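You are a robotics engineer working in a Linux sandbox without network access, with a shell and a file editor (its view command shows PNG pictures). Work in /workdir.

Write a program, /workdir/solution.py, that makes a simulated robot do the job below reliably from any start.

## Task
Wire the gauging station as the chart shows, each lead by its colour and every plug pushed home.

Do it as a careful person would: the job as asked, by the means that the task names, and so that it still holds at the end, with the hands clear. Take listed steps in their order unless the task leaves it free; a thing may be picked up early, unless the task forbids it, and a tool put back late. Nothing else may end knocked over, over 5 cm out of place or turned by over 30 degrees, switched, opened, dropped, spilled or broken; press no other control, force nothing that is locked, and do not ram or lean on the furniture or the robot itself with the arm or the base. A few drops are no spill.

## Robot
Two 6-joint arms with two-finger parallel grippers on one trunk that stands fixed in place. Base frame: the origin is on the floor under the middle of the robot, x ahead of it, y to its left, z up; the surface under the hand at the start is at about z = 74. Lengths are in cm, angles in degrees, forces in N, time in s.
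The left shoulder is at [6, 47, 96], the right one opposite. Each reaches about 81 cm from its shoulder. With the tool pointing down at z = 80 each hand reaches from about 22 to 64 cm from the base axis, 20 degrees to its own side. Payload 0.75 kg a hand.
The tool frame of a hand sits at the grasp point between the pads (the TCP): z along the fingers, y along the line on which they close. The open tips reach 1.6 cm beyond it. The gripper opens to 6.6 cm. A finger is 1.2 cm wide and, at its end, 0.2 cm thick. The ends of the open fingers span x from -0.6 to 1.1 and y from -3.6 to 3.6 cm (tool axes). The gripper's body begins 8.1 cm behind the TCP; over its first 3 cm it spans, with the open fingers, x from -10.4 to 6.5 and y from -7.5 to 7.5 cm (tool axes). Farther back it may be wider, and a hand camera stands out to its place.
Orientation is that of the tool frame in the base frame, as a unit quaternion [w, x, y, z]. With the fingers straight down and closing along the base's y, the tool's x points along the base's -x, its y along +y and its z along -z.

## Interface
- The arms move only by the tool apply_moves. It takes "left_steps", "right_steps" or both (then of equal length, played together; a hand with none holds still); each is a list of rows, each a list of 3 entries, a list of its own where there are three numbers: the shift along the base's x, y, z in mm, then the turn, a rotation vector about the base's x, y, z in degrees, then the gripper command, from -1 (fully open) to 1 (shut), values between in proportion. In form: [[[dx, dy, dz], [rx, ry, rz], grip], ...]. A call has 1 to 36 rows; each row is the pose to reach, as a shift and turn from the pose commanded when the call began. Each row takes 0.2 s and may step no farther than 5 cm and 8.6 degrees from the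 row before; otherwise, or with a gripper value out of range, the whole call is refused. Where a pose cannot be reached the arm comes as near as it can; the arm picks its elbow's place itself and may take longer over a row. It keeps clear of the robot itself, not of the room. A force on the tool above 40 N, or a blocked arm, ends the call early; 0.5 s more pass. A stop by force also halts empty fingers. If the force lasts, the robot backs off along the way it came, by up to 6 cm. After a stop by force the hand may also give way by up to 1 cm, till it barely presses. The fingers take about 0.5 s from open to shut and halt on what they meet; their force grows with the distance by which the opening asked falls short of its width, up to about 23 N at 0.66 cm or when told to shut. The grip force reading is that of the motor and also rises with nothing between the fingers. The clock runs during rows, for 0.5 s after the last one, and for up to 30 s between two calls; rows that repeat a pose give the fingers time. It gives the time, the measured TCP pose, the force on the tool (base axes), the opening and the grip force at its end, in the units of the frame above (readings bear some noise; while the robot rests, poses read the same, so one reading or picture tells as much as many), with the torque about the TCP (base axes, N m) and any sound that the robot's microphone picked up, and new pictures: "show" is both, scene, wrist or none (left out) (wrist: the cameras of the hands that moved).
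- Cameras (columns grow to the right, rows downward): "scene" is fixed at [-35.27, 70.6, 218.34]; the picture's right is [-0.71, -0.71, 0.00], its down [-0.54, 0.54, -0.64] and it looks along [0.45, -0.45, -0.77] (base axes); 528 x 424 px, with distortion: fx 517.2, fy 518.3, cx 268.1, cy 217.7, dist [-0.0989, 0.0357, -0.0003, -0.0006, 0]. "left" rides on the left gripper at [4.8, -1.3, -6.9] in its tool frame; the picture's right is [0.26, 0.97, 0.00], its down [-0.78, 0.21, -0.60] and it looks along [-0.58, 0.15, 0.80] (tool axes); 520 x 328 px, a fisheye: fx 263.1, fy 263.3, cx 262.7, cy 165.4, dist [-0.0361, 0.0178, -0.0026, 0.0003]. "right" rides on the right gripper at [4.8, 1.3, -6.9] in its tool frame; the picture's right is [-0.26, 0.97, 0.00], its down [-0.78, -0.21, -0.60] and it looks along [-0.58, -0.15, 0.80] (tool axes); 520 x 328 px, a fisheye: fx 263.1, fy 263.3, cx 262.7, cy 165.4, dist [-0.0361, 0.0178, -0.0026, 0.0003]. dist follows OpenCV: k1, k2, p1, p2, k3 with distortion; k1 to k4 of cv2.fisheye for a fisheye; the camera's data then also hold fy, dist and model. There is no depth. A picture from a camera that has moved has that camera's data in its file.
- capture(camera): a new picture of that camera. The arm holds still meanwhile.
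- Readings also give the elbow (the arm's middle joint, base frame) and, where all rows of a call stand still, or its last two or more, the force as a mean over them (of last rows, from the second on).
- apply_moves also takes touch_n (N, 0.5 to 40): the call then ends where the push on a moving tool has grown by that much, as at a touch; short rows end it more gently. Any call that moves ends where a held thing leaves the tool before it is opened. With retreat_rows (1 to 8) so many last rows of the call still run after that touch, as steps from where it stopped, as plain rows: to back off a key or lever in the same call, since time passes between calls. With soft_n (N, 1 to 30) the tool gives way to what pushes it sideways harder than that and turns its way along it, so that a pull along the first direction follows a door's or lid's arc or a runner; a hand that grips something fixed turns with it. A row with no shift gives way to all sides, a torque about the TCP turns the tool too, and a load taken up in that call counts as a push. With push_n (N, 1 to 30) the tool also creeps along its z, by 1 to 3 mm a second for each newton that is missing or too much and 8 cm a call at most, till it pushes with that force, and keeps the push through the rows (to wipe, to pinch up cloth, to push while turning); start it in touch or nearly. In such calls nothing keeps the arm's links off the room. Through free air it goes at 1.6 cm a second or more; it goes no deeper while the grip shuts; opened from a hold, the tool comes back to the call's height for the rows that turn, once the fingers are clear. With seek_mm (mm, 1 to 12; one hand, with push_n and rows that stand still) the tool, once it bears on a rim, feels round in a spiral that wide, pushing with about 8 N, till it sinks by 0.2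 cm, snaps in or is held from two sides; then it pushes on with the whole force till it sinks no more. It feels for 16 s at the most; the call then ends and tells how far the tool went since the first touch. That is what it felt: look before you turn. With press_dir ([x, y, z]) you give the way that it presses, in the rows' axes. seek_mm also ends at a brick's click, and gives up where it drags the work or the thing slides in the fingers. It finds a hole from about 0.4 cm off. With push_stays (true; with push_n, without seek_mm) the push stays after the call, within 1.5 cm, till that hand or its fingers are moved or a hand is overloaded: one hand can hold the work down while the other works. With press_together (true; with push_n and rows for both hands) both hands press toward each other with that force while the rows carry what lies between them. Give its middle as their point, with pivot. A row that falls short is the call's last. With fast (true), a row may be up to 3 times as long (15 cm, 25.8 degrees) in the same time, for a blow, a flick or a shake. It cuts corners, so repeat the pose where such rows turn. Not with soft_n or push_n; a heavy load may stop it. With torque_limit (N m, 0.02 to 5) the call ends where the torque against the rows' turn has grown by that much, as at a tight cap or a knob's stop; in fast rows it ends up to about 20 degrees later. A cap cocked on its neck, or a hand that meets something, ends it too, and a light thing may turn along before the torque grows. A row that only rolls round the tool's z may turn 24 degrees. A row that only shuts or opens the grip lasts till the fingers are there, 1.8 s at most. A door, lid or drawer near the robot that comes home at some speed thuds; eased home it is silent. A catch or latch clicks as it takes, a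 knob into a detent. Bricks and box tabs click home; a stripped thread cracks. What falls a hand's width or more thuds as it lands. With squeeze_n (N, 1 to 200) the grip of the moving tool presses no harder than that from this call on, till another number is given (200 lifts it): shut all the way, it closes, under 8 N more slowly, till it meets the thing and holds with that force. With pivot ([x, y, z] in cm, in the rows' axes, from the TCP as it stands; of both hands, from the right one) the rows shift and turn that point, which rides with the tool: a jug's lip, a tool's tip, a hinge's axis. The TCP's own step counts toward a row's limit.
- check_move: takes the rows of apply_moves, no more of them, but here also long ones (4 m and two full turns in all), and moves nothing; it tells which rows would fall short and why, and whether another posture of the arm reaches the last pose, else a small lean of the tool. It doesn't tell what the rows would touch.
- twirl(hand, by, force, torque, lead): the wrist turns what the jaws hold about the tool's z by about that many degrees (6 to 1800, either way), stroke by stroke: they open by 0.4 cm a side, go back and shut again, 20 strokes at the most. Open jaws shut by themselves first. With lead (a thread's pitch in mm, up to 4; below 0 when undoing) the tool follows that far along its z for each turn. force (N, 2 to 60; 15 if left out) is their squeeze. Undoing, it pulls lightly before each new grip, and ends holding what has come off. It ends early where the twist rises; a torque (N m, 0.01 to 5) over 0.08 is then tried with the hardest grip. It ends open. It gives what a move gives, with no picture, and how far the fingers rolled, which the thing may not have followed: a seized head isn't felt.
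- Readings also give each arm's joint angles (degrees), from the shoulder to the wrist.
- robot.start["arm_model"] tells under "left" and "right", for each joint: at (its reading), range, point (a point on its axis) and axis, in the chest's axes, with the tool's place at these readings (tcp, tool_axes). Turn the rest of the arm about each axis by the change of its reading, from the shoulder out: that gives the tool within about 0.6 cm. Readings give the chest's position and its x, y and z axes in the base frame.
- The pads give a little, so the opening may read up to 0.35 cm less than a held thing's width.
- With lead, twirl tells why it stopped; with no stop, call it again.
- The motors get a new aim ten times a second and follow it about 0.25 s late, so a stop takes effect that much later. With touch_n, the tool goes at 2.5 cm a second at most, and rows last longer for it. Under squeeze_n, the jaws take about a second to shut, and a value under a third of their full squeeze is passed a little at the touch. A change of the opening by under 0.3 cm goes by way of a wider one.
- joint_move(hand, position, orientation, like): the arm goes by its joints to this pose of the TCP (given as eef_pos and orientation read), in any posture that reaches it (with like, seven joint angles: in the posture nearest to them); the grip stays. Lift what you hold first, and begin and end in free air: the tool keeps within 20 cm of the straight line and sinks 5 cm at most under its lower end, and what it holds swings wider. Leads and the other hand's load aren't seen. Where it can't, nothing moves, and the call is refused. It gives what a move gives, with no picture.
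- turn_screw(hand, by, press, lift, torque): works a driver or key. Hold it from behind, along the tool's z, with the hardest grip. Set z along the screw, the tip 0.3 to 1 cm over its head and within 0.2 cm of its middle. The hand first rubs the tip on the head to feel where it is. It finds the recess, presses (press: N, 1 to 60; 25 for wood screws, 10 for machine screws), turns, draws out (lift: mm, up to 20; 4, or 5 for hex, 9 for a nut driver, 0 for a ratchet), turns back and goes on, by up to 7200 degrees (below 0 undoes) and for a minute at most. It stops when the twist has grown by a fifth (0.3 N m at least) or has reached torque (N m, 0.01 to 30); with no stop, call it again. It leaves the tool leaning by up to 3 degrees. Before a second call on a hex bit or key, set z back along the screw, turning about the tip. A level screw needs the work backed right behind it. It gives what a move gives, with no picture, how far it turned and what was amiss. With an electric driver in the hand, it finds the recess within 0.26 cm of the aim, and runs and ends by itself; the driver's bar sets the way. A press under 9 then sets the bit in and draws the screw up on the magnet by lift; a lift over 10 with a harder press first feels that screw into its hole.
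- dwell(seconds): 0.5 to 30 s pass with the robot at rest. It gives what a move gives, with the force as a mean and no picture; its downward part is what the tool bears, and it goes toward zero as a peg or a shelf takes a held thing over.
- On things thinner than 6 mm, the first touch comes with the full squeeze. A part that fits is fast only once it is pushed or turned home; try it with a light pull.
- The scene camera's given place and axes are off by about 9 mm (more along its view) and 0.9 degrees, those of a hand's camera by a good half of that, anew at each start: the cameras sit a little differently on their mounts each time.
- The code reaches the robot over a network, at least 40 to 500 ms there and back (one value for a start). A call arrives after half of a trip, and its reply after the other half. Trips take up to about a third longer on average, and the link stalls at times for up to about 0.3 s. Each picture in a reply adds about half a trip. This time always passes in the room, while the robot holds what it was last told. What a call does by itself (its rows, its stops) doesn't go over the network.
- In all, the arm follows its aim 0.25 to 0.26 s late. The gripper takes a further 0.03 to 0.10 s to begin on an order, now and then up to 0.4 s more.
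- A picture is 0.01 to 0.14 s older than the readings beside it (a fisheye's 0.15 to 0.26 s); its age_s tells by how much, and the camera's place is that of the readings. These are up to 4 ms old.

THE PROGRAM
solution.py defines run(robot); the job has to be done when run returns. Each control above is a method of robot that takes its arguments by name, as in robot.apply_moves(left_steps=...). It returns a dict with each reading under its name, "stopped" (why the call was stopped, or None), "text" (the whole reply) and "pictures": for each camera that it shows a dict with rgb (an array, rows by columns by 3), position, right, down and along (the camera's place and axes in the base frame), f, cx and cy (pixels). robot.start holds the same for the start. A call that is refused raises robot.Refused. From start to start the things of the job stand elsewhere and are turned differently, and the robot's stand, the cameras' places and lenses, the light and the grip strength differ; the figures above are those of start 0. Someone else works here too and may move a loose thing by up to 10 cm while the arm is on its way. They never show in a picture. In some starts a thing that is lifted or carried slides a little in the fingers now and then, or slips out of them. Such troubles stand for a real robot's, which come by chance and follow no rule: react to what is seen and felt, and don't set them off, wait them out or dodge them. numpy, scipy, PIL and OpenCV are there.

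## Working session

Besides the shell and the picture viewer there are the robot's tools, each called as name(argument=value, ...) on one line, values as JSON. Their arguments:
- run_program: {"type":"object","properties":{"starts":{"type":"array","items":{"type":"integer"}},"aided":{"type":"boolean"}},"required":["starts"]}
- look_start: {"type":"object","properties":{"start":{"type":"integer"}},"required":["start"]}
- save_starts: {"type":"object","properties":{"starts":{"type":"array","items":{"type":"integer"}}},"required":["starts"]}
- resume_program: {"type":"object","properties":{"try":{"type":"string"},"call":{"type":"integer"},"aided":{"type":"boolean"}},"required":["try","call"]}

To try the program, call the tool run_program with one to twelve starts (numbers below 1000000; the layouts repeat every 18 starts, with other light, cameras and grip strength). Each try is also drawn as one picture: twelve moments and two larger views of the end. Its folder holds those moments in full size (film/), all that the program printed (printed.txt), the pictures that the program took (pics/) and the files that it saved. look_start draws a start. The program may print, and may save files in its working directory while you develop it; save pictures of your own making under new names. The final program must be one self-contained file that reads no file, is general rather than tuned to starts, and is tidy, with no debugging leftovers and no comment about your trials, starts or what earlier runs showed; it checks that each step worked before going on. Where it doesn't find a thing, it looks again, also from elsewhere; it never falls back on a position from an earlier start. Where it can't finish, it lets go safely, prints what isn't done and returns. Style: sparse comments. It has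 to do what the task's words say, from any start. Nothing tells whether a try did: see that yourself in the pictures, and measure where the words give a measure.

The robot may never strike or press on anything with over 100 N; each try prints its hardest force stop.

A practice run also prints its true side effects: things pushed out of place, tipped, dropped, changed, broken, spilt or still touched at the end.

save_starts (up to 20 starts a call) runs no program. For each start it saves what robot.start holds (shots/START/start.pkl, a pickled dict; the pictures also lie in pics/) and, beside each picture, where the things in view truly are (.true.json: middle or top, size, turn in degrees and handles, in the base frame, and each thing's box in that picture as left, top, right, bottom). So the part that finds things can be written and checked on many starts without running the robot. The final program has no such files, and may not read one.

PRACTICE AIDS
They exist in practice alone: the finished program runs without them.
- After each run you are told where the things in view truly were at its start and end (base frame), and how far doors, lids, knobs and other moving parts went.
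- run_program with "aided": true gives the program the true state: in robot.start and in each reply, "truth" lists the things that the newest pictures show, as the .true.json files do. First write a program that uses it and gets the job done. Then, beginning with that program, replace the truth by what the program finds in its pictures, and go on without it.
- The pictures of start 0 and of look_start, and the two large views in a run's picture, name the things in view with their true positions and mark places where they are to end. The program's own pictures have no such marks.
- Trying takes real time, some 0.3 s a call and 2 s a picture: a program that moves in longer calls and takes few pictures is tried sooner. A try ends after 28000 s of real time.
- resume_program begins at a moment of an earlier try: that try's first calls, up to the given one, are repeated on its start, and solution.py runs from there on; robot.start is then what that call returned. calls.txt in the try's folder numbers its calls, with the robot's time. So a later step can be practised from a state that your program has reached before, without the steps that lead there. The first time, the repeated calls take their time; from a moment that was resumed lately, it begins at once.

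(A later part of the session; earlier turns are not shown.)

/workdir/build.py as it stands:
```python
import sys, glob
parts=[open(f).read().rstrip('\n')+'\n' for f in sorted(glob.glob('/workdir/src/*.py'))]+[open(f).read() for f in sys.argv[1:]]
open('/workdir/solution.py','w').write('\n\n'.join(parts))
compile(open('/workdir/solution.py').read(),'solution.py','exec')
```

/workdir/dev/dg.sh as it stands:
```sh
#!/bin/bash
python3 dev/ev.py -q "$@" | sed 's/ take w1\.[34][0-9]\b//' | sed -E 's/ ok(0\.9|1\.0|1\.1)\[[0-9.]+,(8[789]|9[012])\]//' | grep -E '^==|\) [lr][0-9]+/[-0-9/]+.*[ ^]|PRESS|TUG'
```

```bash
cd /workdir && python3 build.py && dev/dg.sh runs/043_start*; cat runs/043_*/printed.txt; grep -h " again white" runs/043_start503/events.txt
```

```text
== runs/043_start500 401 calls t 804.40 cpu 34.28 steps 14
46 wPRI (10,-8,67) r24/7 DROPPED 0.98 [ 41.07 -16.85  79.63] 0.00
62 wPRI (7,-8,34) r24/-14 DROPPED 0.36 [ 37.16 -16.92  82.78] 0.00
79 wPRI (9,-9,43) r24/-21 THUD DROPPED 0.69 [ 38.09 -16.89  83.14] 0.00
96 TUG white(9,-8) tugged [ 15. -16.] [ 14. -17.] r 5 0 w 0.20
== runs/043_start503 387 calls t 751.80 cpu 30.80 steps 13
18 yB (6,30,87) l24/-7 DROPPED 0.59 [38.77 26.66 83.39] 0.00
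34 y3 (4,-5,-66) r28/21 h(0.4,-0.5,-1)
81 r2 (9,-7,-80) r24/0 DROPPED 0.81 [38.43 -1.75 82.51] 0.00
143 gKEY (14,-16,-83) r28/0 DROPPED 0.78 [ 38.12 -32.49  82.97] 0.00
159 wDAT (9,-25,-74) r24/0 x(0.8,3.1)
238 gKEY (11,-23,-39) r28/0 x(-3.5,-1.9)
== runs/043_start506 412 calls t 779.20 cpu 34.64 steps 15
18 rA (12,23,94) l24/0 THUD DROPPED 0.60 [41.76 30.26 83.46] 0.00
35 r2 (6,-2,-70) r24/14 x(-1.8,6.0) ok0.7
60 rA (11,35,54) l28/0 DROPPED 0.86 [42.13 27.08 82.63] 0.00
76 rA (7,36,36) l28/0 THUD DROPPED 0.32 [41.33 26.29 82.69] 0.00
92 TUG red(8,34) tugged [12. 31.] [14. 28.] l 5 0 w 0.24
126 yB (2,31,83) l24/-21 h(0.4,-0.4,-2)
151 y3 (6,0,-71) r20/21 ! takeFAIL w0.17^
238 gKEY (17,-9,75) r28/14 o1
331 PRESS r:True,w1.38[50.1,92]
== runs/043_start509 410 calls t 861.10 cpu 31.75 steps 14
44 r2 (13,5,-81) l24/-7 THUD DROPPED 0.91 [37.73 -2.18 82.63] 0.00
60 r2 (8,3,-46) l24/0 x(0.5,3.3) h(-0.3,0.2,8) DROPPED 0.92 [38.91 -2.72 81.28] 0.00
78 r2 (8,3,-47) l28/7 x(-0.3,2.5)
104 y3 (5,-13,-88) r40/14/20 h(0.6,0.2,-2) ok0.7[45.0,93]
128 yB (6,29,71) l24/0 DROPPED 0.49 [37.78 19.57 83.16] 0.00
215 gKEY (13,-19,-83) r28/0 x(-2.8,2.0)
263 bC (22,23,85) l24/21 take w1.51^ ASIDE DOWN
304 b1 (24,2,-118) l28/-21^
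329 PRESS y:True,w1.40[45.1,92]
== runs/043_start512 380 calls t 685.50 cpu 31.89 steps 13
18 wDAT (7,-21,-94) r20/7 DROPPED 0.51 [ 47.55 -41.33  83.25] 0.00
158 y3 (12,-1,-81) r20/14 DROPPED 0.84 [47.15 -6.12 82.95] 0.00
220 r2 (18,1,-85) r24/14 LANDFAIL
== runs/043_start515 434 calls t 832.50 cpu 37.14 steps 15
18 wDAT (14,-27,-112) r24/0 h(-0.1,-0.3,12) h(-0.1,0.5,-31) NOSEAT ASIDE DOWN o1
43 rA (14,23,96) l24/-7 h(0.1,0.5,1)
69 r2 (12,4,-71) r24/7 o1
119 wPRI (12,-8,78) r28/7 DROPPED 0.73 [ 42.68 -22.67  82.56] 0.00
135 wPRI (8,-9,35) r24/21 h(-0.1,0.0,10) h(-0.1,0.2,-7)
182 gKEY (10,-23,-73) r24/0 DROPPED 0.78 [ 42.96 -33.6   82.45] 0.00
221 yB (13,30,86) l24/0 DROPPED 0.98 [44.72 15.64 81.59] 0.00
261 yB (11,29,50) l28/0 o1
288 b1 (22,-12,-97) r28/-7 o1
315 bC (13,19,67) l24/-14 x(-1.4,4.9) SNARED  ASIDE DOWN
344  again white True 1.38 10 ([45.1, -17.8, 78.0], 90)
352  again white True 1.38 10 ([45.1, -42.5, 78.0], 90)
```

```bash
cd /workdir && cat src/a_geom.py src/b_view.py src/c_plug.py src/d_socket.py
```

```text
"""Wires the gauging station: reads the chart, then plugs in both ends of each lead.

Lengths are in cm. A frame is a rotation matrix whose columns are its axes.
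"""
import copy
import functools
import itertools
import re

import cv2
import numpy as np
from PIL import Image, ImageDraw, ImageFont
from scipy.ndimage import percentile_filter
from scipy.optimize import linear_sum_assignment
from scipy.spatial.transform import Rotation

BENCH = 74.0
HANDS = ('left', 'right')
SIDE = {'left': 1.0, 'right': -1.0}
X, Y, Z = np.eye(3)


# Geometry

def unit(v):
    return v / np.maximum(np.linalg.norm(v, axis=-1, keepdims=True), 1e-9)


def turn(vector):
    return cv2.Rodrigues(np.asarray(vector, float))[0]


def turn_of(frame):
    return Rotation.from_matrix(frame).as_rotvec()


def about_y(angle):
    c, s = np.cos(angle), np.sin(angle)
    return np.array([[c, 0, s], [0, 1, 0], [-s, 0, c]])


def about_z(angle):
    c, s = np.cos(angle), np.sin(angle)
    return np.array([[c, -s, 0], [s, c, 0], [0, 0, 1]])


def heading(vector):
    return float(np.degrees(np.arctan2(vector[1], vector[0])))


def tool_frame(yaw, pitch, roll=0.0):
    """Fingers down, leaning by pitch toward yaw and by roll about that way; camera behind."""
    return (about_z(np.radians(yaw)) @ turn(np.radians(roll) * X)
            @ about_y(-np.radians(pitch)) @ np.diag([-1.0, 1.0, -1.0]))


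def near(first, second, distance, angle):
    """Whether two poses are within a distance and an angle of each other."""
    swing = np.degrees(np.linalg.norm(turn_of(first[1] @ second[1].T)))
    return np.linalg.norm(first[0] - second[0]) < distance and swing < angle


def grid(*axes):
    return np.array(list(itertools.product(*axes)), float)


def box_distance(points, low, high):
    beyond = np.maximum(points - high, low - points)
    return np.linalg.norm(np.maximum(beyond, 0), axis=-1) + np.minimum(beyond.max(axis=-1), 0)


def ramp(value, low, high):
    return np.clip((value - low) / (high - low), 0, 1)


# Pictures

class View:
    """A picture of a hand's fisheye camera, with the camera's pose."""

    def __init__(self, picture):
        self.rgb = picture['rgb'].astype(np.float32)
        self.pos = np.array(picture['position'], float)
        u, _, vt = np.linalg.svd(np.array([picture[k] for k in ('right', 'down', 'along')], float).T)
        self.frame = u @ vt
        self.focal = np.array([picture['f'], picture['fy']])
        self.centre = np.array([picture['cx'], picture['cy']])
        self.lens = np.append(np.asarray(picture['dist'], float)[3::-1], 1.0)
        self.grey = self.rgb.mean(axis=2)
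        self.smooth = cv2.GaussianBlur(self.rgb, (0, 0), 0.6)
        rows, cols = np.indices(self.grey.shape)
        self.round = np.float32(np.linalg.norm((np.dstack([cols, rows]) - self.centre) / self.focal, axis=2) < 0.95)
        self.free = self.round
        self.maps = {}

    def placed(self, pos, frame):
        view = copy.copy(self)
        view.pos, view.frame = pos, frame
        return view

    def project(self, points):
        q = (points - self.pos) @ self.frame
        radius = np.maximum(np.hypot(q[..., 0], q[..., 1]), 1e-9)
        angle = np.minimum(np.arctan2(radius, q[..., 2]), 1.8)
        scale = angle * np.polyval(self.lens, angle ** 2) / radius
        return q[..., :2] * scale[..., None] * self.focal + self.centre

    def rays(self, pixels):
        flat = (np.asarray(pixels, float) - self.centre) / self.focal
        radius = angle = np.linalg.norm(flat, axis=-1, keepdims=True)
        for _ in range(5):
            angle = radius / np.polyval(self.lens, angle ** 2)
        return np.concatenate([unit(flat) * np.sin(angle), np.cos(angle)], -1) @ self.frame.T

    def sample(self, image, points):
        return pick(image, self.project(points))

    def colour(self, name):
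        """How much each pixel looks like a lead's colour, or like 'black' rubber (0 to 1)."""
        if not self.maps:
            self.maps.update(colour_maps(self.smooth))
        return self.maps[name]


def pick(image, pixels):
    """Bilinear samples of an image; 0 outside it."""
    flat = np.asarray(pixels, np.float32).reshape(-1, 2)
    padded = np.pad(flat, ((0, -len(flat) % 256), (0, 0))).reshape(-1, 256, 2)
    values = cv2.remap(image, padded, None, cv2.INTER_LINEAR)
    return values.reshape(-1, *image.shape[2:])[:len(flat)].reshape(*pixels.shape[:-1], *image.shape[2:])


def local_level(grey, plain, usual):
    """How bright the plain surface around each pixel is."""
    level, weight = (cv2.resize(np.float32(image), None, fx=0.2, fy=0.2, interpolation=cv2.INTER_AREA)
                     for image in (grey, plain))
    filler = cv2.GaussianBlur(level * weight + 1e-3 * usual, (0, 0), 3) / cv2.GaussianBlur(weight + 1e-3, (0, 0), 3)
    return cv2.resize(percentile_filter(np.where(weight > 0.8, level, filler), 68, 17), grey.shape[::-1])


def colour_maps(rgb):
    top, low = rgb.max(axis=2), rgb.min(axis=2)
    plain = (top > np.percentile(top, 55)) & (low > 0.7 * top) & (top < 250)
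    tint = np.median(rgb[plain], axis=0) if plain.any() else np.full(3, 150, np.float32)
    balanced = rgb * (tint.mean() / tint)
    r, g, b = (balanced / (balanced.max(axis=2, keepdims=True) + 12)).transpose(2, 0, 1)
    grey = balanced.mean(axis=2)
    pale = 1 - ramp(np.maximum(np.maximum(r, g), b) - np.minimum(np.minimum(r, g), b), 0.18, 0.32)
    around = local_level(grey, pale * (grey > 0.6 * tint.mean()), tint.mean())
    return {'red': ramp(r - g - np.abs(g - b), 0.12, 0.32),
            'yellow': ramp(np.minimum(g - b, 1.5 * (r - b) - 0.2), 0.18, 0.36),
            'blue': ramp(b - np.maximum(r, g), 0.2, 0.36),
            'green': ramp(g - np.maximum(r, b), 0.12, 0.3),
            'white': ramp(grey / around, 1.01, 1.11) * pale,
            'black': (1 - ramp(balanced.max(axis=2) / tint.mean(), 0.47, 0.74)).astype(np.float32),
            'pale': pale * ramp(grey / tint.mean(), 0.35, 0.55)}


def peaks(score, radius, least):
    """Rows and columns of a map's local maxima, best first."""
    wide = cv2.dilate(score, np.ones((2 * radius + 1,) * 2, np.uint8))
    found = []
    for spot in sorted(np.argwhere((score >= wide) & (score > least)), key=lambda s: -score[tuple(s)]):
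        if all(np.abs(spot - other).max() > radius for other in found):
            found.append(spot)
    return found


def edge_offsets(profile, offsets, weight):
    """Where each row of edge strengths peaks, to a fraction of a step, and how strongly."""
    best = np.clip(np.argmax(profile * weight, axis=1), 1, len(offsets) - 2)
    rows = np.arange(len(profile))
    a, b, c = (profile[rows, best + k] for k in (-1, 0, 1))
    shift = np.clip(0.5 * (a - c) / np.minimum(a - 2 * b + c, -1e-6), -1, 1)
    return offsets[best] + shift * (offsets[1] - offsets[0]), b


def pose_step(view, pos, frame, model, normals, gaps, weights, prior):
    """One robust Gauss-Newton step that moves a model's outline onto the edges found.

    prior is (pos, frame, spread): the expected pose and its spread, in that frame's axes.
    """
    pos0, frame0, spread = prior
    arms = model @ frame.T
    pixels = view.project(pos + arms)
    moves = [np.broadcast_to(a, arms.shape) for a in frame0.T] + [np.cross(a, arms) for a in frame0.T]
    jac = np.array([((view.project(pos + arms + 1e-3 * m) - pixels) * normals).sum(1) for m in moves]).T / 1e-3
    away = np.r_[pos - pos0, turn_of(frame @ frame0.T)].reshape(2, 3) @ frame0
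    stiff = 1 / np.asarray(spread) ** 2
    step = np.zeros(6)
    for width in (2.5, 1.2, 0.7):
        w = weights / (1 + ((gaps - jac @ step) / width) ** 2)
        step = np.linalg.solve(jac.T * w @ jac + np.diag(stiff), jac.T * w @ gaps - stiff * away.ravel())
    return pos + frame0 @ step[:3], turn(frame0 @ step[3:]) @ frame, gaps - jac @ step


# Plugs. A plug's frame sits in the middle of its body, with x along the pin.

COLOURS = ('red', 'yellow', 'blue', 'green', 'white')
BODY_HALF = np.array([1.4, 0.75, 0.75])
PIN_TIP = 2.2
LYING = BENCH + BODY_HALF[2]


def circle(x, radius, count=24):
    angles = np.arange(count) * 2 * np.pi / count
    return np.c_[np.full(count, x), radius * np.cos(angles), radius * np.sin(angles)]


def rounded_box(half, radius):
    ball = unit(grid(*[np.linspace(0, 1, 4)] * 3)[1:])
    return ((half - radius + radius * ball) * grid(*[(-1, 1)] * 3)[:, None]).reshape(-1, 3)


BODY = rounded_box(BODY_HALF, 0.35)
BOOT = np.r_[circle(-1.4, 0.48), circle(-2.62, 0.3)]
CORD = np.r_[circle(-2.62, 0.26), circle(-3.6, 0.36)]


class Plug:
    def __init__(self, colour, pos, frame, score=0.0):
        self.colour, self.pos, self.frame = colour, pos, frame
        self.score = self.merit = score

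    @property
    def axis(self):
        return self.frame[:, 0]

    @property
    def ahead(self):
        return unit(self.axis * [1, 1, 0])

    def moved(self, shift):
        return Plug(self.colour, self.pos + shift, self.frame)

    def shifted(self, distance):
        return self.moved(distance * self.ahead)

    def carried(self, pos, frame):
        """A plug that is given in a tool's frame, with the tool at this pose."""
        return Plug(self.colour, pos + frame @ self.pos, frame @ self.frame)


def outline(view, pos, frame, cloud):
    """The silhouette of a convex cloud: model points on it, their pixels and outward normals, the polygon."""
    pixels = view.project(pos + cloud @ frame.T)
    order = cv2.convexHull(pixels.astype(np.float32), returnPoints=False).ravel()
    order = np.append(order, order[0])
    sides = np.diff(pixels[order], axis=0)
    run = np.r_[0, np.cumsum(np.linalg.norm(sides, axis=1))]
    stops = np.linspace(0, run[-1], int(np.clip(run[-1] / 1.5, 16, 110)), endpoint=False)
    model = np.array([np.interp(stops, run, cloud[order, k]) for k in range(3)]).T
    along = unit(sides[np.searchsorted(run, stops, side='right') - 1])
    return model, view.project(pos + model @ frame.T), along[:, ::-1] * [1, -1], pixels[order]


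def inside(polygon, pixels, margin=0.0):
    normals = unit(np.diff(polygon, axis=0))[:, ::-1] * [1, -1]
    return (pixels @ normals.T - (polygon[:-1] * normals).sum(1)).max(axis=1) < margin


def plug_outline(view, pos, frame):
    """The visible contour of body and boot, and which of its points belong to the boot."""
    body, boot, cord = (outline(view, pos, frame, cloud) for cloud in (BODY, BOOT, CORD))
    from_behind = (view.pos - pos) @ frame[:, 0] < -BODY_HALF[0] - 1.0
    keep_body = ~inside(boot[3], body[1], 1.0)
    keep_boot = ~inside(cord[3], boot[1], 0.5) & (from_behind | ~inside(body[3], boot[1], 1.0))
    model, pixels, normals = (np.r_[body[k][keep_body], boot[k][keep_boot]] for k in range(3))
    return model, pixels, normals, np.arange(len(model)) >= keep_body.sum()


def fit_plug(view, colour, pos, frame, prior, reaches, least_seen=1.0):
    """Refines a plug's pose on the edges of its body and boot; the score is the share that fits."""
    own = view.colour('pale' if colour == 'white' else colour)
    for reach in reaches:
        model, pixels, normals, on_boot = plug_outline(view, pos, frame)
        offsets = np.linspace(-reach - 0.5, reach + 0.5, int(4 * reach) + 3)
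        line = pixels[:, None] + normals[:, None] * offsets[:, None]
        inner, outer = line - 0.9 * normals[:, None], line + 0.9 * normals[:, None]
        strength = np.linalg.norm(pick(view.smooth, outer) - pick(view.smooth, inner), axis=2)
        deep, far = line - 1.8 * normals[:, None], line + 1.8 * normals[:, None]
        body = pick(own, deep) * (1 if colour == 'white' else 1 - 0.8 * pick(own, far))
        boot = pick(view.colour('black'), deep) * (pick(view.grey, outer) > pick(view.grey, inner))
        belongs = np.where(on_boot[:, None], boot, body) + 0.02
        gaps, found = edge_offsets(strength, offsets, belongs * np.exp(-0.5 * (offsets / reach) ** 2))
        right_side = belongs[np.arange(len(gaps)), np.abs(offsets - gaps[:, None]).argmin(1)]
        seen = pick(view.free, pixels) > 0.99
        weights = ramp(found, 6, 40) * ramp(right_side, 0.1, 0.5) * seen
        pos, frame, misses = pose_step(view, pos, frame, model, normals, gaps, 2 * weights, prior)
    fits = (np.abs(misses) < 1.0) * ramp(weights, 0.05, 0.3)
    return Plug(colour, pos, frame, float(fits.mean() / max(seen.mean(), least_seen)))


def plug_likeness(view, colour, pos, axis):
    """How well plugs at these places and with these axes explain the picture's colours."""
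    across = unit(np.cross(axis, pos - view.pos))

    def mean(name, spots):
        points = pos[:, None] + spots[:, :1] * axis[:, None] + spots[:, 1:] * across[:, None]
        seen = view.sample(view.free, points)
        return (view.sample(view.colour(name), points) * seen).mean(axis=1) / np.maximum(seen.mean(axis=1), 0.6)

    boot = grid((-2.3, -2.0), (-0.12, 0.12))
    return (mean(colour, grid((-0.9, -0.45, 0, 0.45, 0.9), (-0.45, 0, 0.45)))
            - 0.7 * mean(colour, grid((-0.8, 0, 0.8), (-1.35, 1.35)))
            - 0.3 * mean(colour, grid((2.4,), (-0.4, 0, 0.4)))
            + 0.6 * mean('black', boot) - 0.3 * mean(colour, boot)
            - 0.4 * mean('black', grid((-2.4, -2.1), (-0.95, 0.95)))
            + 0.25 * mean(colour, grid((-3.3, -3.0), (0,))))


def uncovered(view, colour):
    """The view without what the other leads cover."""
    others = np.max([view.colour(other) for other in COLOURS if other != colour], axis=0).astype(np.float32)
    view = copy.copy(view)
    view.free = view.free * (cv2.dilate(others, np.ones((5, 5), np.uint8)) < 0.8)
    return view


def plug_at(view, colour, spot, height_doubt):
    """The plug that lies best near a spot, or None."""
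    trials = grid(np.radians(np.arange(0, 360, 12)), np.arange(-0.9, 1, 0.3), np.arange(-0.9, 1, 0.3))
    axes = np.c_[np.cos(trials[:, 0]), np.sin(trials[:, 0]), np.zeros(len(trials))]
    places = spot + np.c_[trials[:, 1:], np.zeros(len(trials))]
    likeness = plug_likeness(view, colour, places, axes)
    best = np.argmax(likeness)
    if likeness[best] < 0.7:
        return None
    pos, frame = places[best], about_z(trials[best, 0])
    reach = np.clip(90 / np.linalg.norm(pos - view.pos), 2, 7)
    prior = (pos, frame, (1, 1, height_doubt, 0.12, 0.06, 0.4))
    reaches = (reach, 0.7 * reach, 2, 1.5, 1.5)
    plug = fit_plug(view, colour, pos, frame, prior, reaches)
    if plug.score < 0.7 and reach > 5:
        view = uncovered(view, colour)
        again = fit_plug(view, colour, pos, frame, prior, (reach, reach, *reaches), 0.6)
        plug = max(plug, again, key=lambda fit: fit.score)
    plug.merit = plug.score + plug_likeness(view, colour, plug.pos[None], plug.axis[None])[0]
    return plug if plug.score > 0.35 and plug.merit > 1.45 else None


def find_plugs(view, colours, on_bench, height_doubt=0.3):
    """The plugs of these colours that lie on the bench, best first."""
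    xs, ys = np.arange(12, 70, 0.2), view.pos[1] + np.arange(-45, 45, 0.2)
    plane = np.stack(np.broadcast_arrays(xs[:, None], ys, LYING), -1)
    pixels = view.project(plane)
    allowed = (np.linalg.norm(plane - view.pos, axis=2) < 3.2 * (view.pos[2] - LYING)) & on_bench(plane)
    allowed &= cv2.dilate(pick(view.colour('black') * view.free, pixels), np.ones((25, 25), np.uint8)) > 0.3
    plugs = []
    for colour in colours:
        top = pick(view.colour(colour) * view.free, pixels)
        blobs = (cv2.GaussianBlur(top, (0, 0), 2.3) - cv2.blur(top, (35, 35))) * allowed
        plugs += [plug_at(view, colour, plane[tuple(spot)], height_doubt) for spot in peaks(blobs, 6, 0.36)[:15]]
    plugs = sorted(filter(None, plugs), key=lambda p: -p.merit)
    return [p for k, p in enumerate(plugs) if all(np.linalg.norm(p.pos - q.pos) > 1.3 for q in plugs[:k])]


def refit_plug(view, expected):
    """A held plug near its expected pose or, where it does not fit there, higher up in the fingers."""
    prior = (expected.pos, expected.frame, (0.4, 0.03, 0.25, 0.02, 0.15, 0.04))
    fits = []
    for up in (np.arange(-0.6, 0.5, 0.15), np.arange(0.6, 1.4, 0.15)):
        for tilt in np.radians([0, -15, 15]):
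            frame = expected.frame @ about_y(tilt)
            places = expected.pos + grid(np.arange(-1.2, 1.3, 0.15), (0,), up) @ frame.T
            likeness = plug_likeness(view, expected.colour, places, np.tile(frame[:, 0], (len(places), 1)))
            pos = places[np.argmax(likeness - 0.2 * np.linalg.norm(places - expected.pos, axis=1))]
            fits.append(fit_plug(view, expected.colour, pos, frame, prior, (8, 6, 4, 2, 1.5, 1.5)))
        best = max(fits, key=lambda plug: plug.score)
        if best.score > 0.5:
            break
    return best


def crossing(view, plug):
    """The stretch of a plug's axis beside which another lead seems to pass over it, or None."""
    lines = grid(np.arange(-2.7, 2.8, 0.15), np.radians(np.arange(-70, 71, 10)))
    middles = plug.pos + Z + lines[:, :1] * plug.ahead
    along = np.cos(lines[:, 1:]) * np.cross(Z, plug.ahead) + np.sin(lines[:, 1:]) * plug.ahead
    run = np.linspace(-1.5, 1.5, 13)
    points = middles[:, None] + run[:, None] * along[:, None]
    beside = 0.7 * np.cross(along, Z)[:, None]
    seen = view.sample(view.free, points) > 0.99
    scores = np.zeros(len(lines))
    for colour in set(COLOURS) - {plug.colour}:
        on, before, behind = (view.sample(view.colour(colour), points + k * beside) for k in (0, 1, -1))
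        ridge = (on - 0.5 * (before + behind)) * seen
        shares = [ridge[:, part].sum(1) / np.maximum(seen[:, part].sum(1), least)
                  for part, least in ((np.abs(run) < 0.6, 3), (np.abs(run) < 2, 9))]
        telling = lines[:, 0] < 0.7 if colour == 'white' else 1
        scores = np.maximum(scores, np.minimum(*shares) * telling)
    place, angle = lines[scores > scores.max() - 0.05].mean(axis=0)
    return place + 1.4 * abs(np.tan(angle)) * np.array([-1, 1]) if scores.max() > 0.55 else None


def snared(view, plug):
    """How much of a held plug is hidden by another lead; a white one must cross its rear too, unlike a sheen."""
    def share(colour, face):
        return np.mean(view.sample(view.colour(colour), plug.pos + face @ plug.frame.T) > 0.5)

    across = np.linspace(-0.55, 0.55, 9)
    top, rear = grid(np.linspace(-1.1, 0.9, 9), across, (0.7,)), grid((-1.4,), across, np.linspace(-0.3, 0.3, 5))
    return max(min(share('pale', top), share('pale', rear)) if colour == 'white' else share(colour, top)
               for colour in COLOURS if colour != plug.colour)


def lead_spots(view, colour, on_bench):
    """Places where a lead lies free on the bench, each as the pose of a plug in line with it."""
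    step = 0.15
    xs, ys = np.arange(12, 70, step), view.pos[1] + np.arange(-35, 35, step)
    plane = np.stack(np.broadcast_arrays(xs[:, None], ys, BENCH + 0.25), -1)
    pixels = view.project(plane)
    allowed = (np.linalg.norm(plane - view.pos, axis=2) < 2.2 * (view.pos[2] - BENCH)) & on_bench(plane)
    maps = {name: pick(view.colour(name) * view.free, pixels).astype(np.float32) for name in COLOURS}
    own, others = maps.pop(colour), np.max(list(maps.values()), axis=0)
    offsets = np.stack(np.meshgrid(*[np.arange(-16, 17) * step] * 2, indexing='ij'), -1)
    angles, scores = np.radians(np.arange(0, 180, 12)), []
    for angle in angles:
        along, across = np.abs(offsets @ about_z(angle)[:2, :2]).transpose(2, 0, 1)
        middle, flanks = ((along < 2) & part for part in (across < 0.16, np.abs(across - 0.9) < 0.3))
        middle, flanks = (np.float32(part / part.sum()) for part in (middle, flanks))
        scores.append(cv2.filter2D(own, -1, middle - 2 * flanks) - cv2.filter2D(others, -1, middle + 2 * flanks))
    return [Plug(colour, np.append(plane[row, col, :2], LYING), about_z(angles[np.argmax([s[row, col] for s in scores])]))
            for row, col in peaks(np.max(scores, axis=0) * allowed, 4, 0.6 if colour == 'white' else 0.3)]
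# Sockets. A socket's frame sits on the face of its box, with x into the hole.

DISC, RIM = 0.8, 1.0


def face_points(pos, frame, across, up):
    """Points of a face as an upright picture seen from the front."""
    return pos - np.asarray(across)[None, :, None] * frame[:, 1] + np.asarray(up)[::-1, None, None] * frame[:, 2]


def ring_likeness(view, places, frame, scale=1.0):
    """How much brighter than its dark disc the rim is, in most directions."""
    spokes = circle(0, scale, 16) @ frame.T

    def at(radius):
        points = places[:, None] + radius * spokes
        return np.log(view.sample(view.grey, points) + 8), view.sample(view.free, points) > 0.99

    (rim, rim_seen), (disc, disc_seen) = at((DISC + RIM) / 2), at(0.75 * DISC)
    seen = rim_seen & disc_seen
    contrast = np.clip(rim - disc, -0.3, 0.45) * seen
    return contrast.sum(1) / np.maximum(seen.sum(1), 9) / 0.45


def fit_ring(view, pos, frame, spread, reaches=(3, 2, 1.5)):
    """Refines a socket's place on the edge between disc and rim; returns it and the share that fits."""
    model = circle(0, DISC, 48)
    prior = (pos, frame, np.r_[spread, 1e-4, 1e-4, 1e-4])
    for reach in reaches:
        pixels = view.project(pos + model @ frame.T)
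        along = unit(np.roll(pixels, -1, 0) - np.roll(pixels, 1, 0))
        normals = along[:, ::-1] * [1, -1]
        normals *= np.sign((normals * (pixels - pixels.mean(0))).sum(1))[:, None]
        offsets = np.linspace(-reach - 0.5, reach + 0.5, int(4 * reach) + 3)
        line = pixels[:, None] + normals[:, None] * offsets[:, None]
        inner, outer = (pick(view.smooth, line + s * normals[:, None]).mean(axis=2) for s in (-0.7, 0.7))
        gaps, found = edge_offsets(outer - inner, offsets, np.exp(-0.5 * (offsets / reach) ** 2) / (inner + 30))
        weights = ramp(found / (inner.min(axis=1) + 10), 0.05, 0.25) * (pick(view.free, pixels) > 0.99)
        pos, _, misses = pose_step(view, pos, frame, model, normals, gaps, 4 * weights, prior)
    return pos, float(((np.abs(misses) < 0.6) * ramp(weights, 0.1, 0.5)).mean())


def find_rings(view, ahead=51.0):
    """Socket-like rings on faces that look toward the robot from about that far ahead."""
    step = 0.12
    across, up = np.arange(-45, 45, step), np.arange(-10, 9, step)
    plane = face_points(np.array([ahead, view.pos[1], BENCH + 4]), np.eye(3), across, up)
    front = np.log(view.sample(view.grey, plane) + 8)
    free = cv2.erode(view.sample(view.free, plane), np.ones((13, 13), np.uint8)) > 0.99
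    radii = np.hypot(*np.meshgrid(*[np.arange(-13, 14) * step] * 2))
    scales = np.geomspace(0.66, 1.46, 8)
    scores = []
    for scale in scales:
        rim = np.exp(-0.5 * ((radii / scale - (DISC + RIM) / 2) / 0.06) ** 2)
        disc = radii / scale < DISC - 0.12
        scores.append(cv2.filter2D(front, -1, (rim / rim.sum() - disc / disc.sum()).astype(np.float32)))
    rings = []
    for spot in map(tuple, peaks(np.max(scores, axis=0) * free, 8, 0.2)[:60]):
        scale = scales[np.argmax([s[spot] for s in scores])]
        pos = view.pos + (plane[spot] - view.pos) / scale
        if ring_likeness(view, pos[None], np.eye(3))[0] > 0.4:
            pos, score = fit_ring(view, pos, np.eye(3), (3, 3, 3), (2, 1.5, 1.5))
            if score > 0.7:
                rings.append((pos, score))
    return rings
```

```bash
cd /workdir && cat src/e_finger.py src/g_station.py src/h_chart.py src/i_survey.py
```

```text
# Fingers, in the tool's frame, with y counted outward from the pad

def prism(rows):
    """A convex part from rows of x, z, inner y and outer y."""
    rows = np.asarray(rows, float)
    return np.r_[rows[:, [0, 2, 1]], rows[:, [0, 3, 1]]]


BLADE = prism([(-0.2, 1.6, 0, 0.2), (0.78, 1.6, 0, 0.17), (1.82, -3.5, 0.5, 2.38), (-2.62, -5.15, 0.66, 2.38)])
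KNUCKLE = prism([(1.77 + x, z - 5.15, 0.5, 2.55) for _, x, z in circle(0, 1.0, 12)])
FINGER_BASE = prism([(2.0, -5.3, 0.5, 2.55), (2.6, -8.1, 0.6, 2.2), (-1.4, -7.2, 0.8, 2.5), (-2.5, -5.5, 0.7, 2.5)])


def both_fingers(part, width, sides=(1, -1)):
    return [(part + width / 2 * Y) * [1, side, 1] for side in sides]


def finger_mask(view, width, sides=(1, -1)):
    """Where the fingers hide the room, for a view that is placed in the tool's frame."""
    mask = np.zeros(view.grey.shape, np.uint8)
    for part, margin in ((BLADE, 5), (KNUCKLE, 13), (FINGER_BASE, 13)):
        for cloud in both_fingers(part, width, sides):
            polygon = [np.round(outline(view, np.zeros(3), np.eye(3), cloud)[1]).astype(np.int32)]
            cv2.fillPoly(mask, polygon, 1)
            cv2.polylines(mask, polygon, True, 1, margin)
    return mask


def blade_outline(view, pos, frame, width, origin):
    knuckles = [outline(view, pos, frame, cloud - origin)[3] for cloud in both_fingers(KNUCKLE, width)]
    blades = [outline(view, pos, frame, cloud - origin) for cloud in both_fingers(BLADE, width)]
    model, pixels, normals = (np.concatenate([blade[k] for blade in blades]) for k in range(3))
    keep = (model + origin)[:, 2] > -3.2
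    keep &= ~inside(knuckles[0], pixels, 6) & ~inside(knuckles[1], pixels, 6) & (pick(view.free, pixels) > 0.99)
    return model[keep], pixels[keep], normals[keep]


def fit_mount(view, width):
    """Where a camera truly sits on its tool, from the fingers' edges; the view is placed in the tool's frame."""
    light = np.log(view.smooth.mean(axis=2) + 10)
    model, _, normals = blade_outline(view, view.pos, np.eye(3), width, view.pos)
    across = np.arange(-1.35, 1.36, 0.15)
    places = view.pos + grid(across, across, np.arange(-2.6, 2.61, 0.2)) @ view.frame.T
    pixels = view.project(places[:, None] + model[::3])
    contrast = pick(light, pixels + 4 * normals[::3]) - pick(light, pixels - 4 * normals[::3])
    pos, frame = places[np.argmax(np.clip(contrast, -0.3, 0.6).sum(1))], np.eye(3)
    prior = (view.pos, np.eye(3), [0.6] * 3 + [0.006] * 3)
    for reach in (7, 5, 3, 2, 2):
        model, pixels, normals = blade_outline(view, pos, frame, width, view.pos)
        offsets = np.linspace(-reach - 0.5, reach + 0.5, 4 * reach + 3)
        line = pixels[:, None] + normals[:, None] * offsets[:, None]
        inner, outer = (pick(view.grey, line + s * normals[:, None]) for s in (-0.8, 0.8))
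        gaps, found = edge_offsets(outer - inner, offsets, np.exp(-0.5 * (offsets / reach) ** 2))
        weights = ramp(found, 4, 20)
        pos, frame, misses = pose_step(view, pos, frame, model, normals, gaps, 0.3 * weights, prior)
    return view.pos + (view.pos - pos) @ frame, frame.T @ view.frame, float(((np.abs(misses) < 1.5) * weights).mean())
# Lettering

@functools.lru_cache(None)
def letters(text):
    sheet = Image.new('L', (50 * len(text) + 40, 100))
    ImageDraw.Draw(sheet).text((10, 10), text, 255, ImageFont.load_default(60), stroke_width=2)
    ink = np.array(sheet.crop(sheet.getbbox()), np.float32) / 255
    return cv2.resize(ink, None, fx=0.6 if len(text) > 1 else 0.52, fy=0.5, interpolation=cv2.INTER_AREA)


def lettering(across, up, text, middle, height, widest):
    """The ink of a line of text, sampled as face_points samples a face."""
    ink = letters(text)
    scale = max(ink.shape[0] / height, ink.shape[1] / widest)
    pixels = np.stack(np.meshgrid((across - middle[0]) * scale, (middle[1] - up[::-1]) * scale), -1)
    return pick(ink, pixels + (np.array(ink.shape[::-1]) - 1) / 2)


def detail(image, fine, coarse):
    return cv2.GaussianBlur(image, (0, 0), fine) - cv2.GaussianBlur(image, (0, 0), coarse)


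def correlation(image, seen, pattern, least_seen):
    """Normalised correlation of a pattern with the seen part of an image, at each shift."""
    seen, pattern = seen.astype(np.float32), pattern.astype(np.float32)
    image, ones = (image - image.mean()) * seen, np.ones_like(pattern)
    count, i, ii, p, pp, ip = (cv2.matchTemplate(a, b, cv2.TM_CCORR) for a, b in (
        (seen, ones), (image, ones), (image ** 2, ones), (seen, pattern), (seen, pattern ** 2), (image, pattern)))
    count = np.maximum(count, 1)
    spread = np.sqrt(np.maximum((ii - i * i / count) * (pp - p * p / count), 0)) + 0.02 * count
    return (ip - i * p / count) / spread * (count >= least_seen * pattern.size)


# The station. A box's frame sits on its face at the height of the sockets, with x into the box.

SOCKET_HEIGHT, BENCH_DEPTH = BENCH + 4.0, 27.0
FIXTURE, AMPLIFIER, HAND_KEY, PRINTER = BOXES = ('PROBE FIXTURE', 'GAUGE AMPLIFIER', 'HAND KEY', 'SLIP PRINTER')
SOCKETS = {(FIXTURE, 'A'): 6.0, (FIXTURE, 'B'): 0.0, (FIXTURE, 'C'): -6.0,
           (AMPLIFIER, '1'): 10.72, (AMPLIFIER, '2'): 5.36, (AMPLIFIER, '3'): 0.0,
           (AMPLIFIER, 'KEY'): -5.36, (AMPLIFIER, 'PRINT'): -10.72, (HAND_KEY, 'KEY'): 0.0, (PRINTER, 'DATA'): 0.0}
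SOLIDS = {FIXTURE: [((0, -10, -4), (11, 10, 3)), ((2.5, -7.5, 3), (11, 7.5, 9)), ((1, -12.6, -4), (10, 12.6, -3.2))],
          AMPLIFIER: [((0, -13.8, -4), (10, 13.8, 7)), ((1, -16.4, -4), (9, 16.4, -3.2)),
                      ((11, -35, -4), (40, 35, 33))],
          HAND_KEY: [((0, -3, -4), (6, 3, 4)), ((1, -5.6, -4), (5, 5.6, -3.2))],
          PRINTER: [((0, -5, -4), (13, 5, 4.5)), ((2, -4, 4.5), (13, 4, 9)), ((1, -7.6, -4), (12, 7.6, -3.2))]}


class Station:
    def __init__(self, boxes):
        self.boxes, self.seated = boxes, {}

    def box(self, name):
        x, y, yaw = self.boxes[name]
        return np.array([x, y, SOCKET_HEIGHT]), about_z(yaw)

    def socket(self, socket):
        pos, frame = self.box(socket[0])
        return pos + SOCKETS[socket] * frame[:, 1], frame

    def in_front(self, distance, y, z, yaw, pitch):
        """A tool's pose so far in front of the row of boxes."""
        pos, frame = self.box(AMPLIFIER)
        x = pos[0] - (distance + (y - pos[1]) * frame[1, 0]) / frame[0, 0]
        return np.array([x, y, z]), tool_frame(heading(frame[:, 0]) + yaw, pitch)

    @property
    def bench_axes(self):
        """Away from the row of boxes, and along it to the left."""
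        return (self.box(AMPLIFIER)[1] * [-1, 1, 1]).T[:2]

    def place(self, points):
        return (points - self.box(AMPLIFIER)[0]) @ self.bench_axes.T

    def distance(self, points):
        return self.place(points)[..., 0]

    def clearance(self, points):
        """How far the points are from the nearest box or seated plug; below 0 inside."""
        least = np.full(points.shape[:-1], np.inf)
        for name, solids in SOLIDS.items():
            pos, frame = self.box(name)
            local = (points - pos) @ frame
            for low, high in solids:
                least = np.minimum(least, box_distance(local, low, high))
        for pos, frame in map(self.socket, self.seated):
            least = np.minimum(least, box_distance((points - pos) @ frame, (-4.2, -0.8, -0.8), (0, 0.8, 0.8)))
        return least

    def on_bench(self, points):
        distance, along = np.moveaxis(self.place(points), -1, 0)
        free = (-5 < distance) & (distance < BENCH_DEPTH + 0.5) & (np.abs(along + 3) < 55)
        close = free & (distance < 1)
        free[close] = self.clearance(points[close] + 0.5 * Z) > 0.4
        return free


def label_scores(view, pos, frame):
    """How well the print over a ring reads as each socket's label."""
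    across, up = np.arange(-2.8, 2.81, 0.1), np.arange(0.8, 3.11, 0.1)
    scores = np.full(len(SOCKETS), -1.0)
    for tilt in (-0.1, 0, 0.1):
        points = face_points(pos, frame @ turn(tilt * X), across, up)
        tile, seen = detail(view.sample(view.grey, points), 0.6, 2.5), view.sample(view.free, points) > 0.99
        for k, (box, text) in enumerate(SOCKETS):
            ink = detail(lettering(across, up, text, (0, 1.95), 1.35, 4.05), 1.1, 2.5)[3:-3, 4:-4]
            scores[k] = max(scores[k], correlation(tile, seen, -ink if box == AMPLIFIER else ink, 0.9).max())
    return scores


def name_sockets(view):
    """Marks the sockets whose labels can be read in a view; gives their rough places."""
    best = {}
    for pos, _ in find_rings(view):
        scores = label_scores(view, pos, np.eye(3))
        second, first = np.sort(scores)[-2:]
        socket = list(SOCKETS)[scores.argmax()]
        if first > max(second + 0.06, min(0.6, 0.32 + 0.5 * second), 0.47, best.get(socket, (0,))[0]):
            best[socket] = (first, pos)
    view.marks.update({socket: view.project(pos) for socket, (_, pos) in best.items()})
    return {socket: pos for socket, (_, pos) in best.items()}


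def spot_socket(view, pos, frame, doubt):
    """Finds a socket's ring near where it should be; gives its place and how much of it fits."""
    sight = unit(pos - view.pos)
    steps = np.arange(-doubt, doubt + 0.01, 0.1)
    places = pos + grid((0,), steps, steps) @ frame.T
    likeness = ring_likeness(view, places, frame)
    if likeness.max() < 0.25 or sight @ frame[:, 0] < 0.3:
        return pos, 0.0
    return fit_ring(view, places[likeness.argmax()], frame, (doubt, 1, 1), (2, 1.5, 1.5))


def adjust(arms, station, plugs, views, doubts):
    """Fits joint offsets, camera mounts, boxes and plugs' places to the views' marks.

    doubts: the pixel misses that still count as good, round by round.
    """
    ends = np.cumsum([0] + [12] * len(arms) + [3] * (len(station.boxes) + len(plugs)))
    slots = dict(zip([*arms, *station.boxes, *plugs], map(slice, ends[:-1], ends[1:])))
    for doubt in doubts:
        terms = [view_terms(arms[view.hand], station, view, slots, ends[-1], doubt) for view in views if view.marks]
        terms += prior_terms(arms, station, plugs, slots, np.eye(ends[-1]))
        jac, miss = (np.concatenate([term[k] for term in terms]) for k in range(2))
        step = np.linalg.solve(jac.T @ jac + 1e-3 * np.eye(ends[-1]), jac.T @ miss)
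        for hand, arm in arms.items():
            own = step[slots[hand]]
            arm.offsets = arm.offsets + own[:6]
            arm.mount = (arm.mount[0] + own[6:9], turn(own[9:]) @ arm.mount[1])
        for name in station.boxes:
            station.boxes[name] = station.boxes[name] + step[slots[name]]
        for plug in plugs:
            plug.pos = plug.pos + step[slots[plug]]
        for view in views:
            arms[view.hand].place(view)


def view_terms(arm, station, view, slots, size, doubt):
    _, frame, axes, pivots = linkage(arm.hand, view.joints + arm.offsets)
    points = np.array([station.socket(mark)[0] if mark in SOCKETS else mark.pos for mark in view.marks])
    pixels = view.project(points)
    slopes = (view.project(points[:, None] + 1e-3 * np.eye(3)) - pixels[:, None]).transpose(0, 2, 1) / 1e-3
    motion = np.zeros((len(points), size, 3))
    for row, mark, point in zip(motion, view.marks, points):
        row[slots[arm.hand]] = -np.r_[np.cross(axes, point - pivots), frame.T, np.cross(frame.T, point - view.pos)]
        if mark in SOCKETS:
            row[slots[mark[0]]] = X, Y, np.cross(Z, point - station.box(mark[0])[0])
        else:
            row[slots[mark]] = np.eye(3)
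    jac = (slopes @ motion.transpose(0, 2, 1)).reshape(-1, size)
    miss = np.array(list(view.marks.values())) - pixels
    spread = np.array([0.3 if mark in SOCKETS else 0.6 for mark in view.marks])
    spread *= max(1, doubt / 2) * (1 + (np.linalg.norm(miss, axis=1) / doubt) ** 2)
    play = jac[:, slots[arm.hand]][:, :6] * np.radians(0.12)
    whiten = np.linalg.inv(np.linalg.cholesky(np.diag(np.repeat(spread, 2) ** 2) + play @ play.T))
    return whiten @ jac, whiten @ miss.ravel()


def prior_terms(arms, station, plugs, slots, eye):
    terms = []
    for hand, arm in arms.items():
        pos, frame = arm.measured_mount
        away = np.r_[arm.offsets, arm.mount[0] - pos, turn_of(arm.mount[1] @ frame.T)]
        spread = np.r_[np.radians([1.2, 1.2, 1.2, 3, 3, 3]), [0.05] * 3, [0.004] * 3]
        terms.append((eye[slots[hand]] / spread[:, None], -away / spread))
    for plug in plugs:
        terms.append((eye[slots[plug]][2:] / 0.12, [(LYING - plug.pos[2]) / 0.12]))
    first = next(iter(station.boxes))
    for name in list(station.boxes)[1:]:
        (pos0, frame), pos = station.box(first), station.box(name)[0]
        rows0, rows = eye[slots[first]], eye[slots[name]]
        out_of_row = frame[:2, 0] @ (rows - rows0)[:2] + (pos - pos0) @ frame[:, 1] * rows0[2]
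        terms.append((np.array([out_of_row / 0.5, (rows - rows0)[2] / 0.01]),
                      [(pos0 - pos) @ frame[:, 0] / 0.5, (station.boxes[first] - station.boxes[name])[2] / 0.01]))
    return terms


# The chart: five rows, each a coloured lead between two cells that name a box and a socket

CHART_LEAN = np.radians(30)
CHART_ROWS = 4.88 * np.arange(2, -3, -1)
CHART_CELLS = [(side * 13.3, row) for row in CHART_ROWS for side in (-1, 1)]


@functools.lru_cache(None)
def chart_pattern(step):
    """What is dark on and around any such chart."""
    across, up = np.arange(-23, 23.01, 0.1), np.arange(-14, 18.51, 0.1)
    u, v = np.meshgrid(across, up[::-1])
    ink = lettering(across, up, 'GAUGING STATION: LEADS', (-0.55, 14.55), 2.05, 37.3)
    ink += 0.5 * ((np.abs(u) > 21) | (v > 16.8))
    for row in CHART_ROWS:
        ink += 0.8 * (np.abs(v - row) < np.where(np.abs(u) > 5.8, 0.75, 0.4)) * (np.abs(u) < 7)
        ink += 0.4 * (np.abs(v - row - 1.35) < 0.65) * (np.abs(u) < 3)
        ink += 0.35 * (np.abs(v - row - 1.25) < 0.5) * (np.abs(np.abs(u) - 13.3) < 5.4)
        ink += 0.5 * (np.abs(v - row + 0.72) < 1.0) * (np.abs(np.abs(u) - 13.3) < 1.0)
    return -detail(ink.astype(np.float32), 4, 14)[::step, ::step]


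def find_chart(view, station):
    """The middle of the chart's middle row, its frame and how well it matches."""
    origin, facing = station.box(AMPLIFIER)
    across, up = np.arange(-55, 55, 0.4), np.arange(-24, 26, 0.4)
    light = view.rgb.min(axis=2)

    def trial(depth, yaw, lean):
        frame = facing @ about_z(yaw) @ about_y(CHART_LEAN + lean)
        middle = origin + depth * facing[:, 0] + 18 * Z
        points = face_points(middle, frame, across, up)
        match = correlation(detail(view.sample(light, points), 0.7, 3.5), view.sample(view.free, points) > 0.99,
                            chart_pattern(4), 0.6)
        row, col = np.unravel_index(match.argmax(), match.shape)
        return points[row, col] - 23 * frame[:, 1] - 18.5 * frame[:, 2], frame, float(match.max())

    best = max(grid(np.arange(10, 36, 3), (-0.2, 0, 0.2), (0,)), key=lambda p: trial(*p)[2])
    for scale in (1, 0.5, 0.25):
        for step in np.diag([1.5, 0.1, 0.05]) * scale:
            best = max((best, best - step, best + step), key=lambda p: trial(*p)[2])
    return trial(*best)


def read_chart(view, pos, frame):
    """How well each cell names each socket and each row shows each colour; NaN where hidden."""
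    cells, rows = np.zeros((len(CHART_CELLS), len(SOCKETS))), np.zeros((len(CHART_ROWS), len(COLOURS)))
    across = np.arange(-6, 6.01, 0.15)
    lines = ((0, 1.25, 1.15, 10.8, 0.3), (1, -0.72, 2.1, 10.8, 0.7))
    for scores, (u, v) in zip(cells, CHART_CELLS):
        for part, level, height, widest, weight in lines:
            up = level + np.arange(-0.5 * height - 0.7, 0.5 * height + 0.71, 0.15)
            points = face_points(pos, frame, u + across, v + up)
            tile, seen = detail(view.sample(view.grey, points), 0.6, 3), view.sample(view.free, points) > 0.99
            if seen[4:-4, 8:-8].mean() < 0.9:
                scores[:] = np.nan
            for k, socket in enumerate(SOCKETS):
                ink = detail(lettering(across, up, socket[part], (0, level), height, widest), 1.3, 3)
                scores[k] += weight * correlation(tile, seen, -ink[4:-4, 5:-5], 0.7).max()
    for scores, v in zip(rows, CHART_ROWS):
        points = face_points(pos, frame, np.arange(-6, 6.1, 0.5), v + np.arange(-0.4, 0.41, 0.2))
        seen = (view.sample(view.free, points) > 0.99).all(axis=0)
        shares = [view.sample(view.colour(c), points).max(axis=0) @ seen / max(seen.sum(), 1) for c in COLOURS[:-1]]
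        scores[:] = np.append(shares, 0.6 - 2 * max(shares)) if seen.sum() > 8 else np.nan
    return cells, rows


def sure_choice(readings, least):
    """The best one-to-one choice over several readings, or None if it is in doubt."""
    readings = np.array(readings)
    counts = np.isfinite(readings).sum(axis=0)
    scores = np.nansum(readings, axis=0) / np.maximum(counts, 1)
    rows, choice = linear_sum_assignment(-scores)
    chosen = scores[rows, choice]
    by_swap = chosen[:, None] + chosen - scores[:, choice] - scores[:, choice].T + np.eye(len(rows))
    return choice if (chosen < least).sum() <= 1 and by_swap.min() > 0.04 else None


def wiring_of(readings):
    """The two sockets of each colour, or None while the chart has not been read for sure."""
    if not readings:
        return None
    cells, rows = (sure_choice([reading[k] for reading in readings], 0.25) for k in range(2))
    if cells is None or rows is None:
        return None
    return {COLOURS[c]: [list(SOCKETS)[k] for k in pair] for c, pair in zip(rows, cells.reshape(-1, 2))}


# The survey: boxes, chart, and the arms' own errors

class Unfinished(Exception):
    pass


def look_from(body, left, right):
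    for arm in body.arms.values():
        arm.open_to(FULL_OPENING)
    body.move({hand: [body.arms[hand].eased(*pose)] for hand, pose in zip(HANDS, (left, right))}, rest=2)
    return [body.look(hand) for hand in HANDS]


def find_station(body):
    """Finds the four boxes by their sockets' labels; gives the station and the views taken."""
    views, guesses = [], {name: [] for name in BOXES}
    stands = [(35, 24, -10), (35, 2, -34), (37, 13, -47), (36, 36, -22), (30, 20, -16), (31, 0, -41)]
    for count, (x, *ys) in enumerate(stands):
        for view in look_from(body, *[(np.array([x, y, 89.0]), tool_frame(0, 45)) for y in ys]):
            views.append(view)
            for socket, pos in name_sockets(view).items():
                guesses[socket[0]].append(pos - SOCKETS[socket] * Y)
        if count and all(guesses.values()) and all(sum(len(v.marks) for v in views if v.hand == h) > 4 for h in HANDS):
            station = Station({name: np.append(np.median(guesses[name], axis=0)[:2], 0) for name in BOXES})
            adjust(body.arms, station, [], views, (60, 30, 15, 8, 4, 2, 2))
            return station, views
    raise Unfinished('the boxes were not found')


def mark_sockets(view, station, doubt):
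    for socket in SOCKETS:
        view.marks.pop(socket, None)
        pos, frame = station.socket(socket)
        if np.linalg.norm(pos - view.pos) < 42 and view.sample(view.free, pos[None])[0] > 0.99:
            found, score = spot_socket(view, pos, frame, doubt)
            if score > 0.85:
                view.marks[socket] = view.project(found)


def mark_plugs(views, station):
    """Marks the plugs that show in two or more views."""
    sightings = {}
    for view in views:
        for plug in find_plugs(view, COLOURS, station.on_bench, 1.0):
            if plug.score > 0.75:
                same = [p for p in sightings if p.colour == plug.colour and np.linalg.norm(p.pos - plug.pos) < 3]
                sightings.setdefault(same[0] if same else plug, []).append((view, view.project(plug.pos)))
    plugs = [plug for plug, seen in sightings.items() if len(seen) > 1]
    for plug in plugs:
        for view, pixel in sightings[plug]:
            view.marks[plug] = pixel
    return plugs


def calibrate(body, station, views):
    """Adds views from both sides and fits the arms and the station to all of them."""
    for yaw, *ys in ((55, 11, -36), (-55, 26, -14)):
        for view in look_from(body, *[station.in_front(16, y, 88, yaw, 25) for y in ys]):
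            name_sockets(view)
            views.append(view)
    adjust(body.arms, station, [], views, (30, 15, 8, 4, 2))
    for view in views:
        mark_sockets(view, station, 1.0)
    adjust(body.arms, station, [], views, (8, 4, 2))
    plugs = mark_plugs(views, station)
    adjust(body.arms, station, plugs, views, (15, 8, 4, 2, 2))


def read_wiring(body, station, views):
    charts = []

    def read(view):
        pos, frame, match = find_chart(view, station)
        if match > 0.5:
            charts.append((match, pos, read_chart(view, pos, frame)))

    for view in views:
        read(view)
    for distance, left, right, pitch in ((20, 8, -22, 54), (16, 20, -10, 58), (26, 2, -32, 52), (16, 12, -26, 44)):
        poses = [station.in_front(distance, y, 106, -0.9 * (y - station.box(AMPLIFIER)[0][1]), pitch)
                 for y in (left, right)]
        for view in look_from(body, *poses):
            read(view)
        # The rows look alike, so a poor match may be off by one of them.
        charts.sort(key=lambda chart: -chart[0])
        wiring = wiring_of([reading for _, pos, reading in charts if abs(pos[2] - charts[0][1][2]) < 2])
        if wiring:
            return wiring
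    raise Unfinished('the chart could not be read')
```

```bash
cd /workdir && python3 build.py && cmp solution.py dev/solution_039.py && echo same && python3 -c "
import random
r=random.Random(7)
print([18*r.randrange(100,55000)+k for k in (0,2,4,5,6,7,8,11,13,14,15,17)])"
```

```text
same
[383796, 179750, 467554, 769667, 58758, 87253, 970622, 633953, 112837, 433184, 689289, 70235]
```

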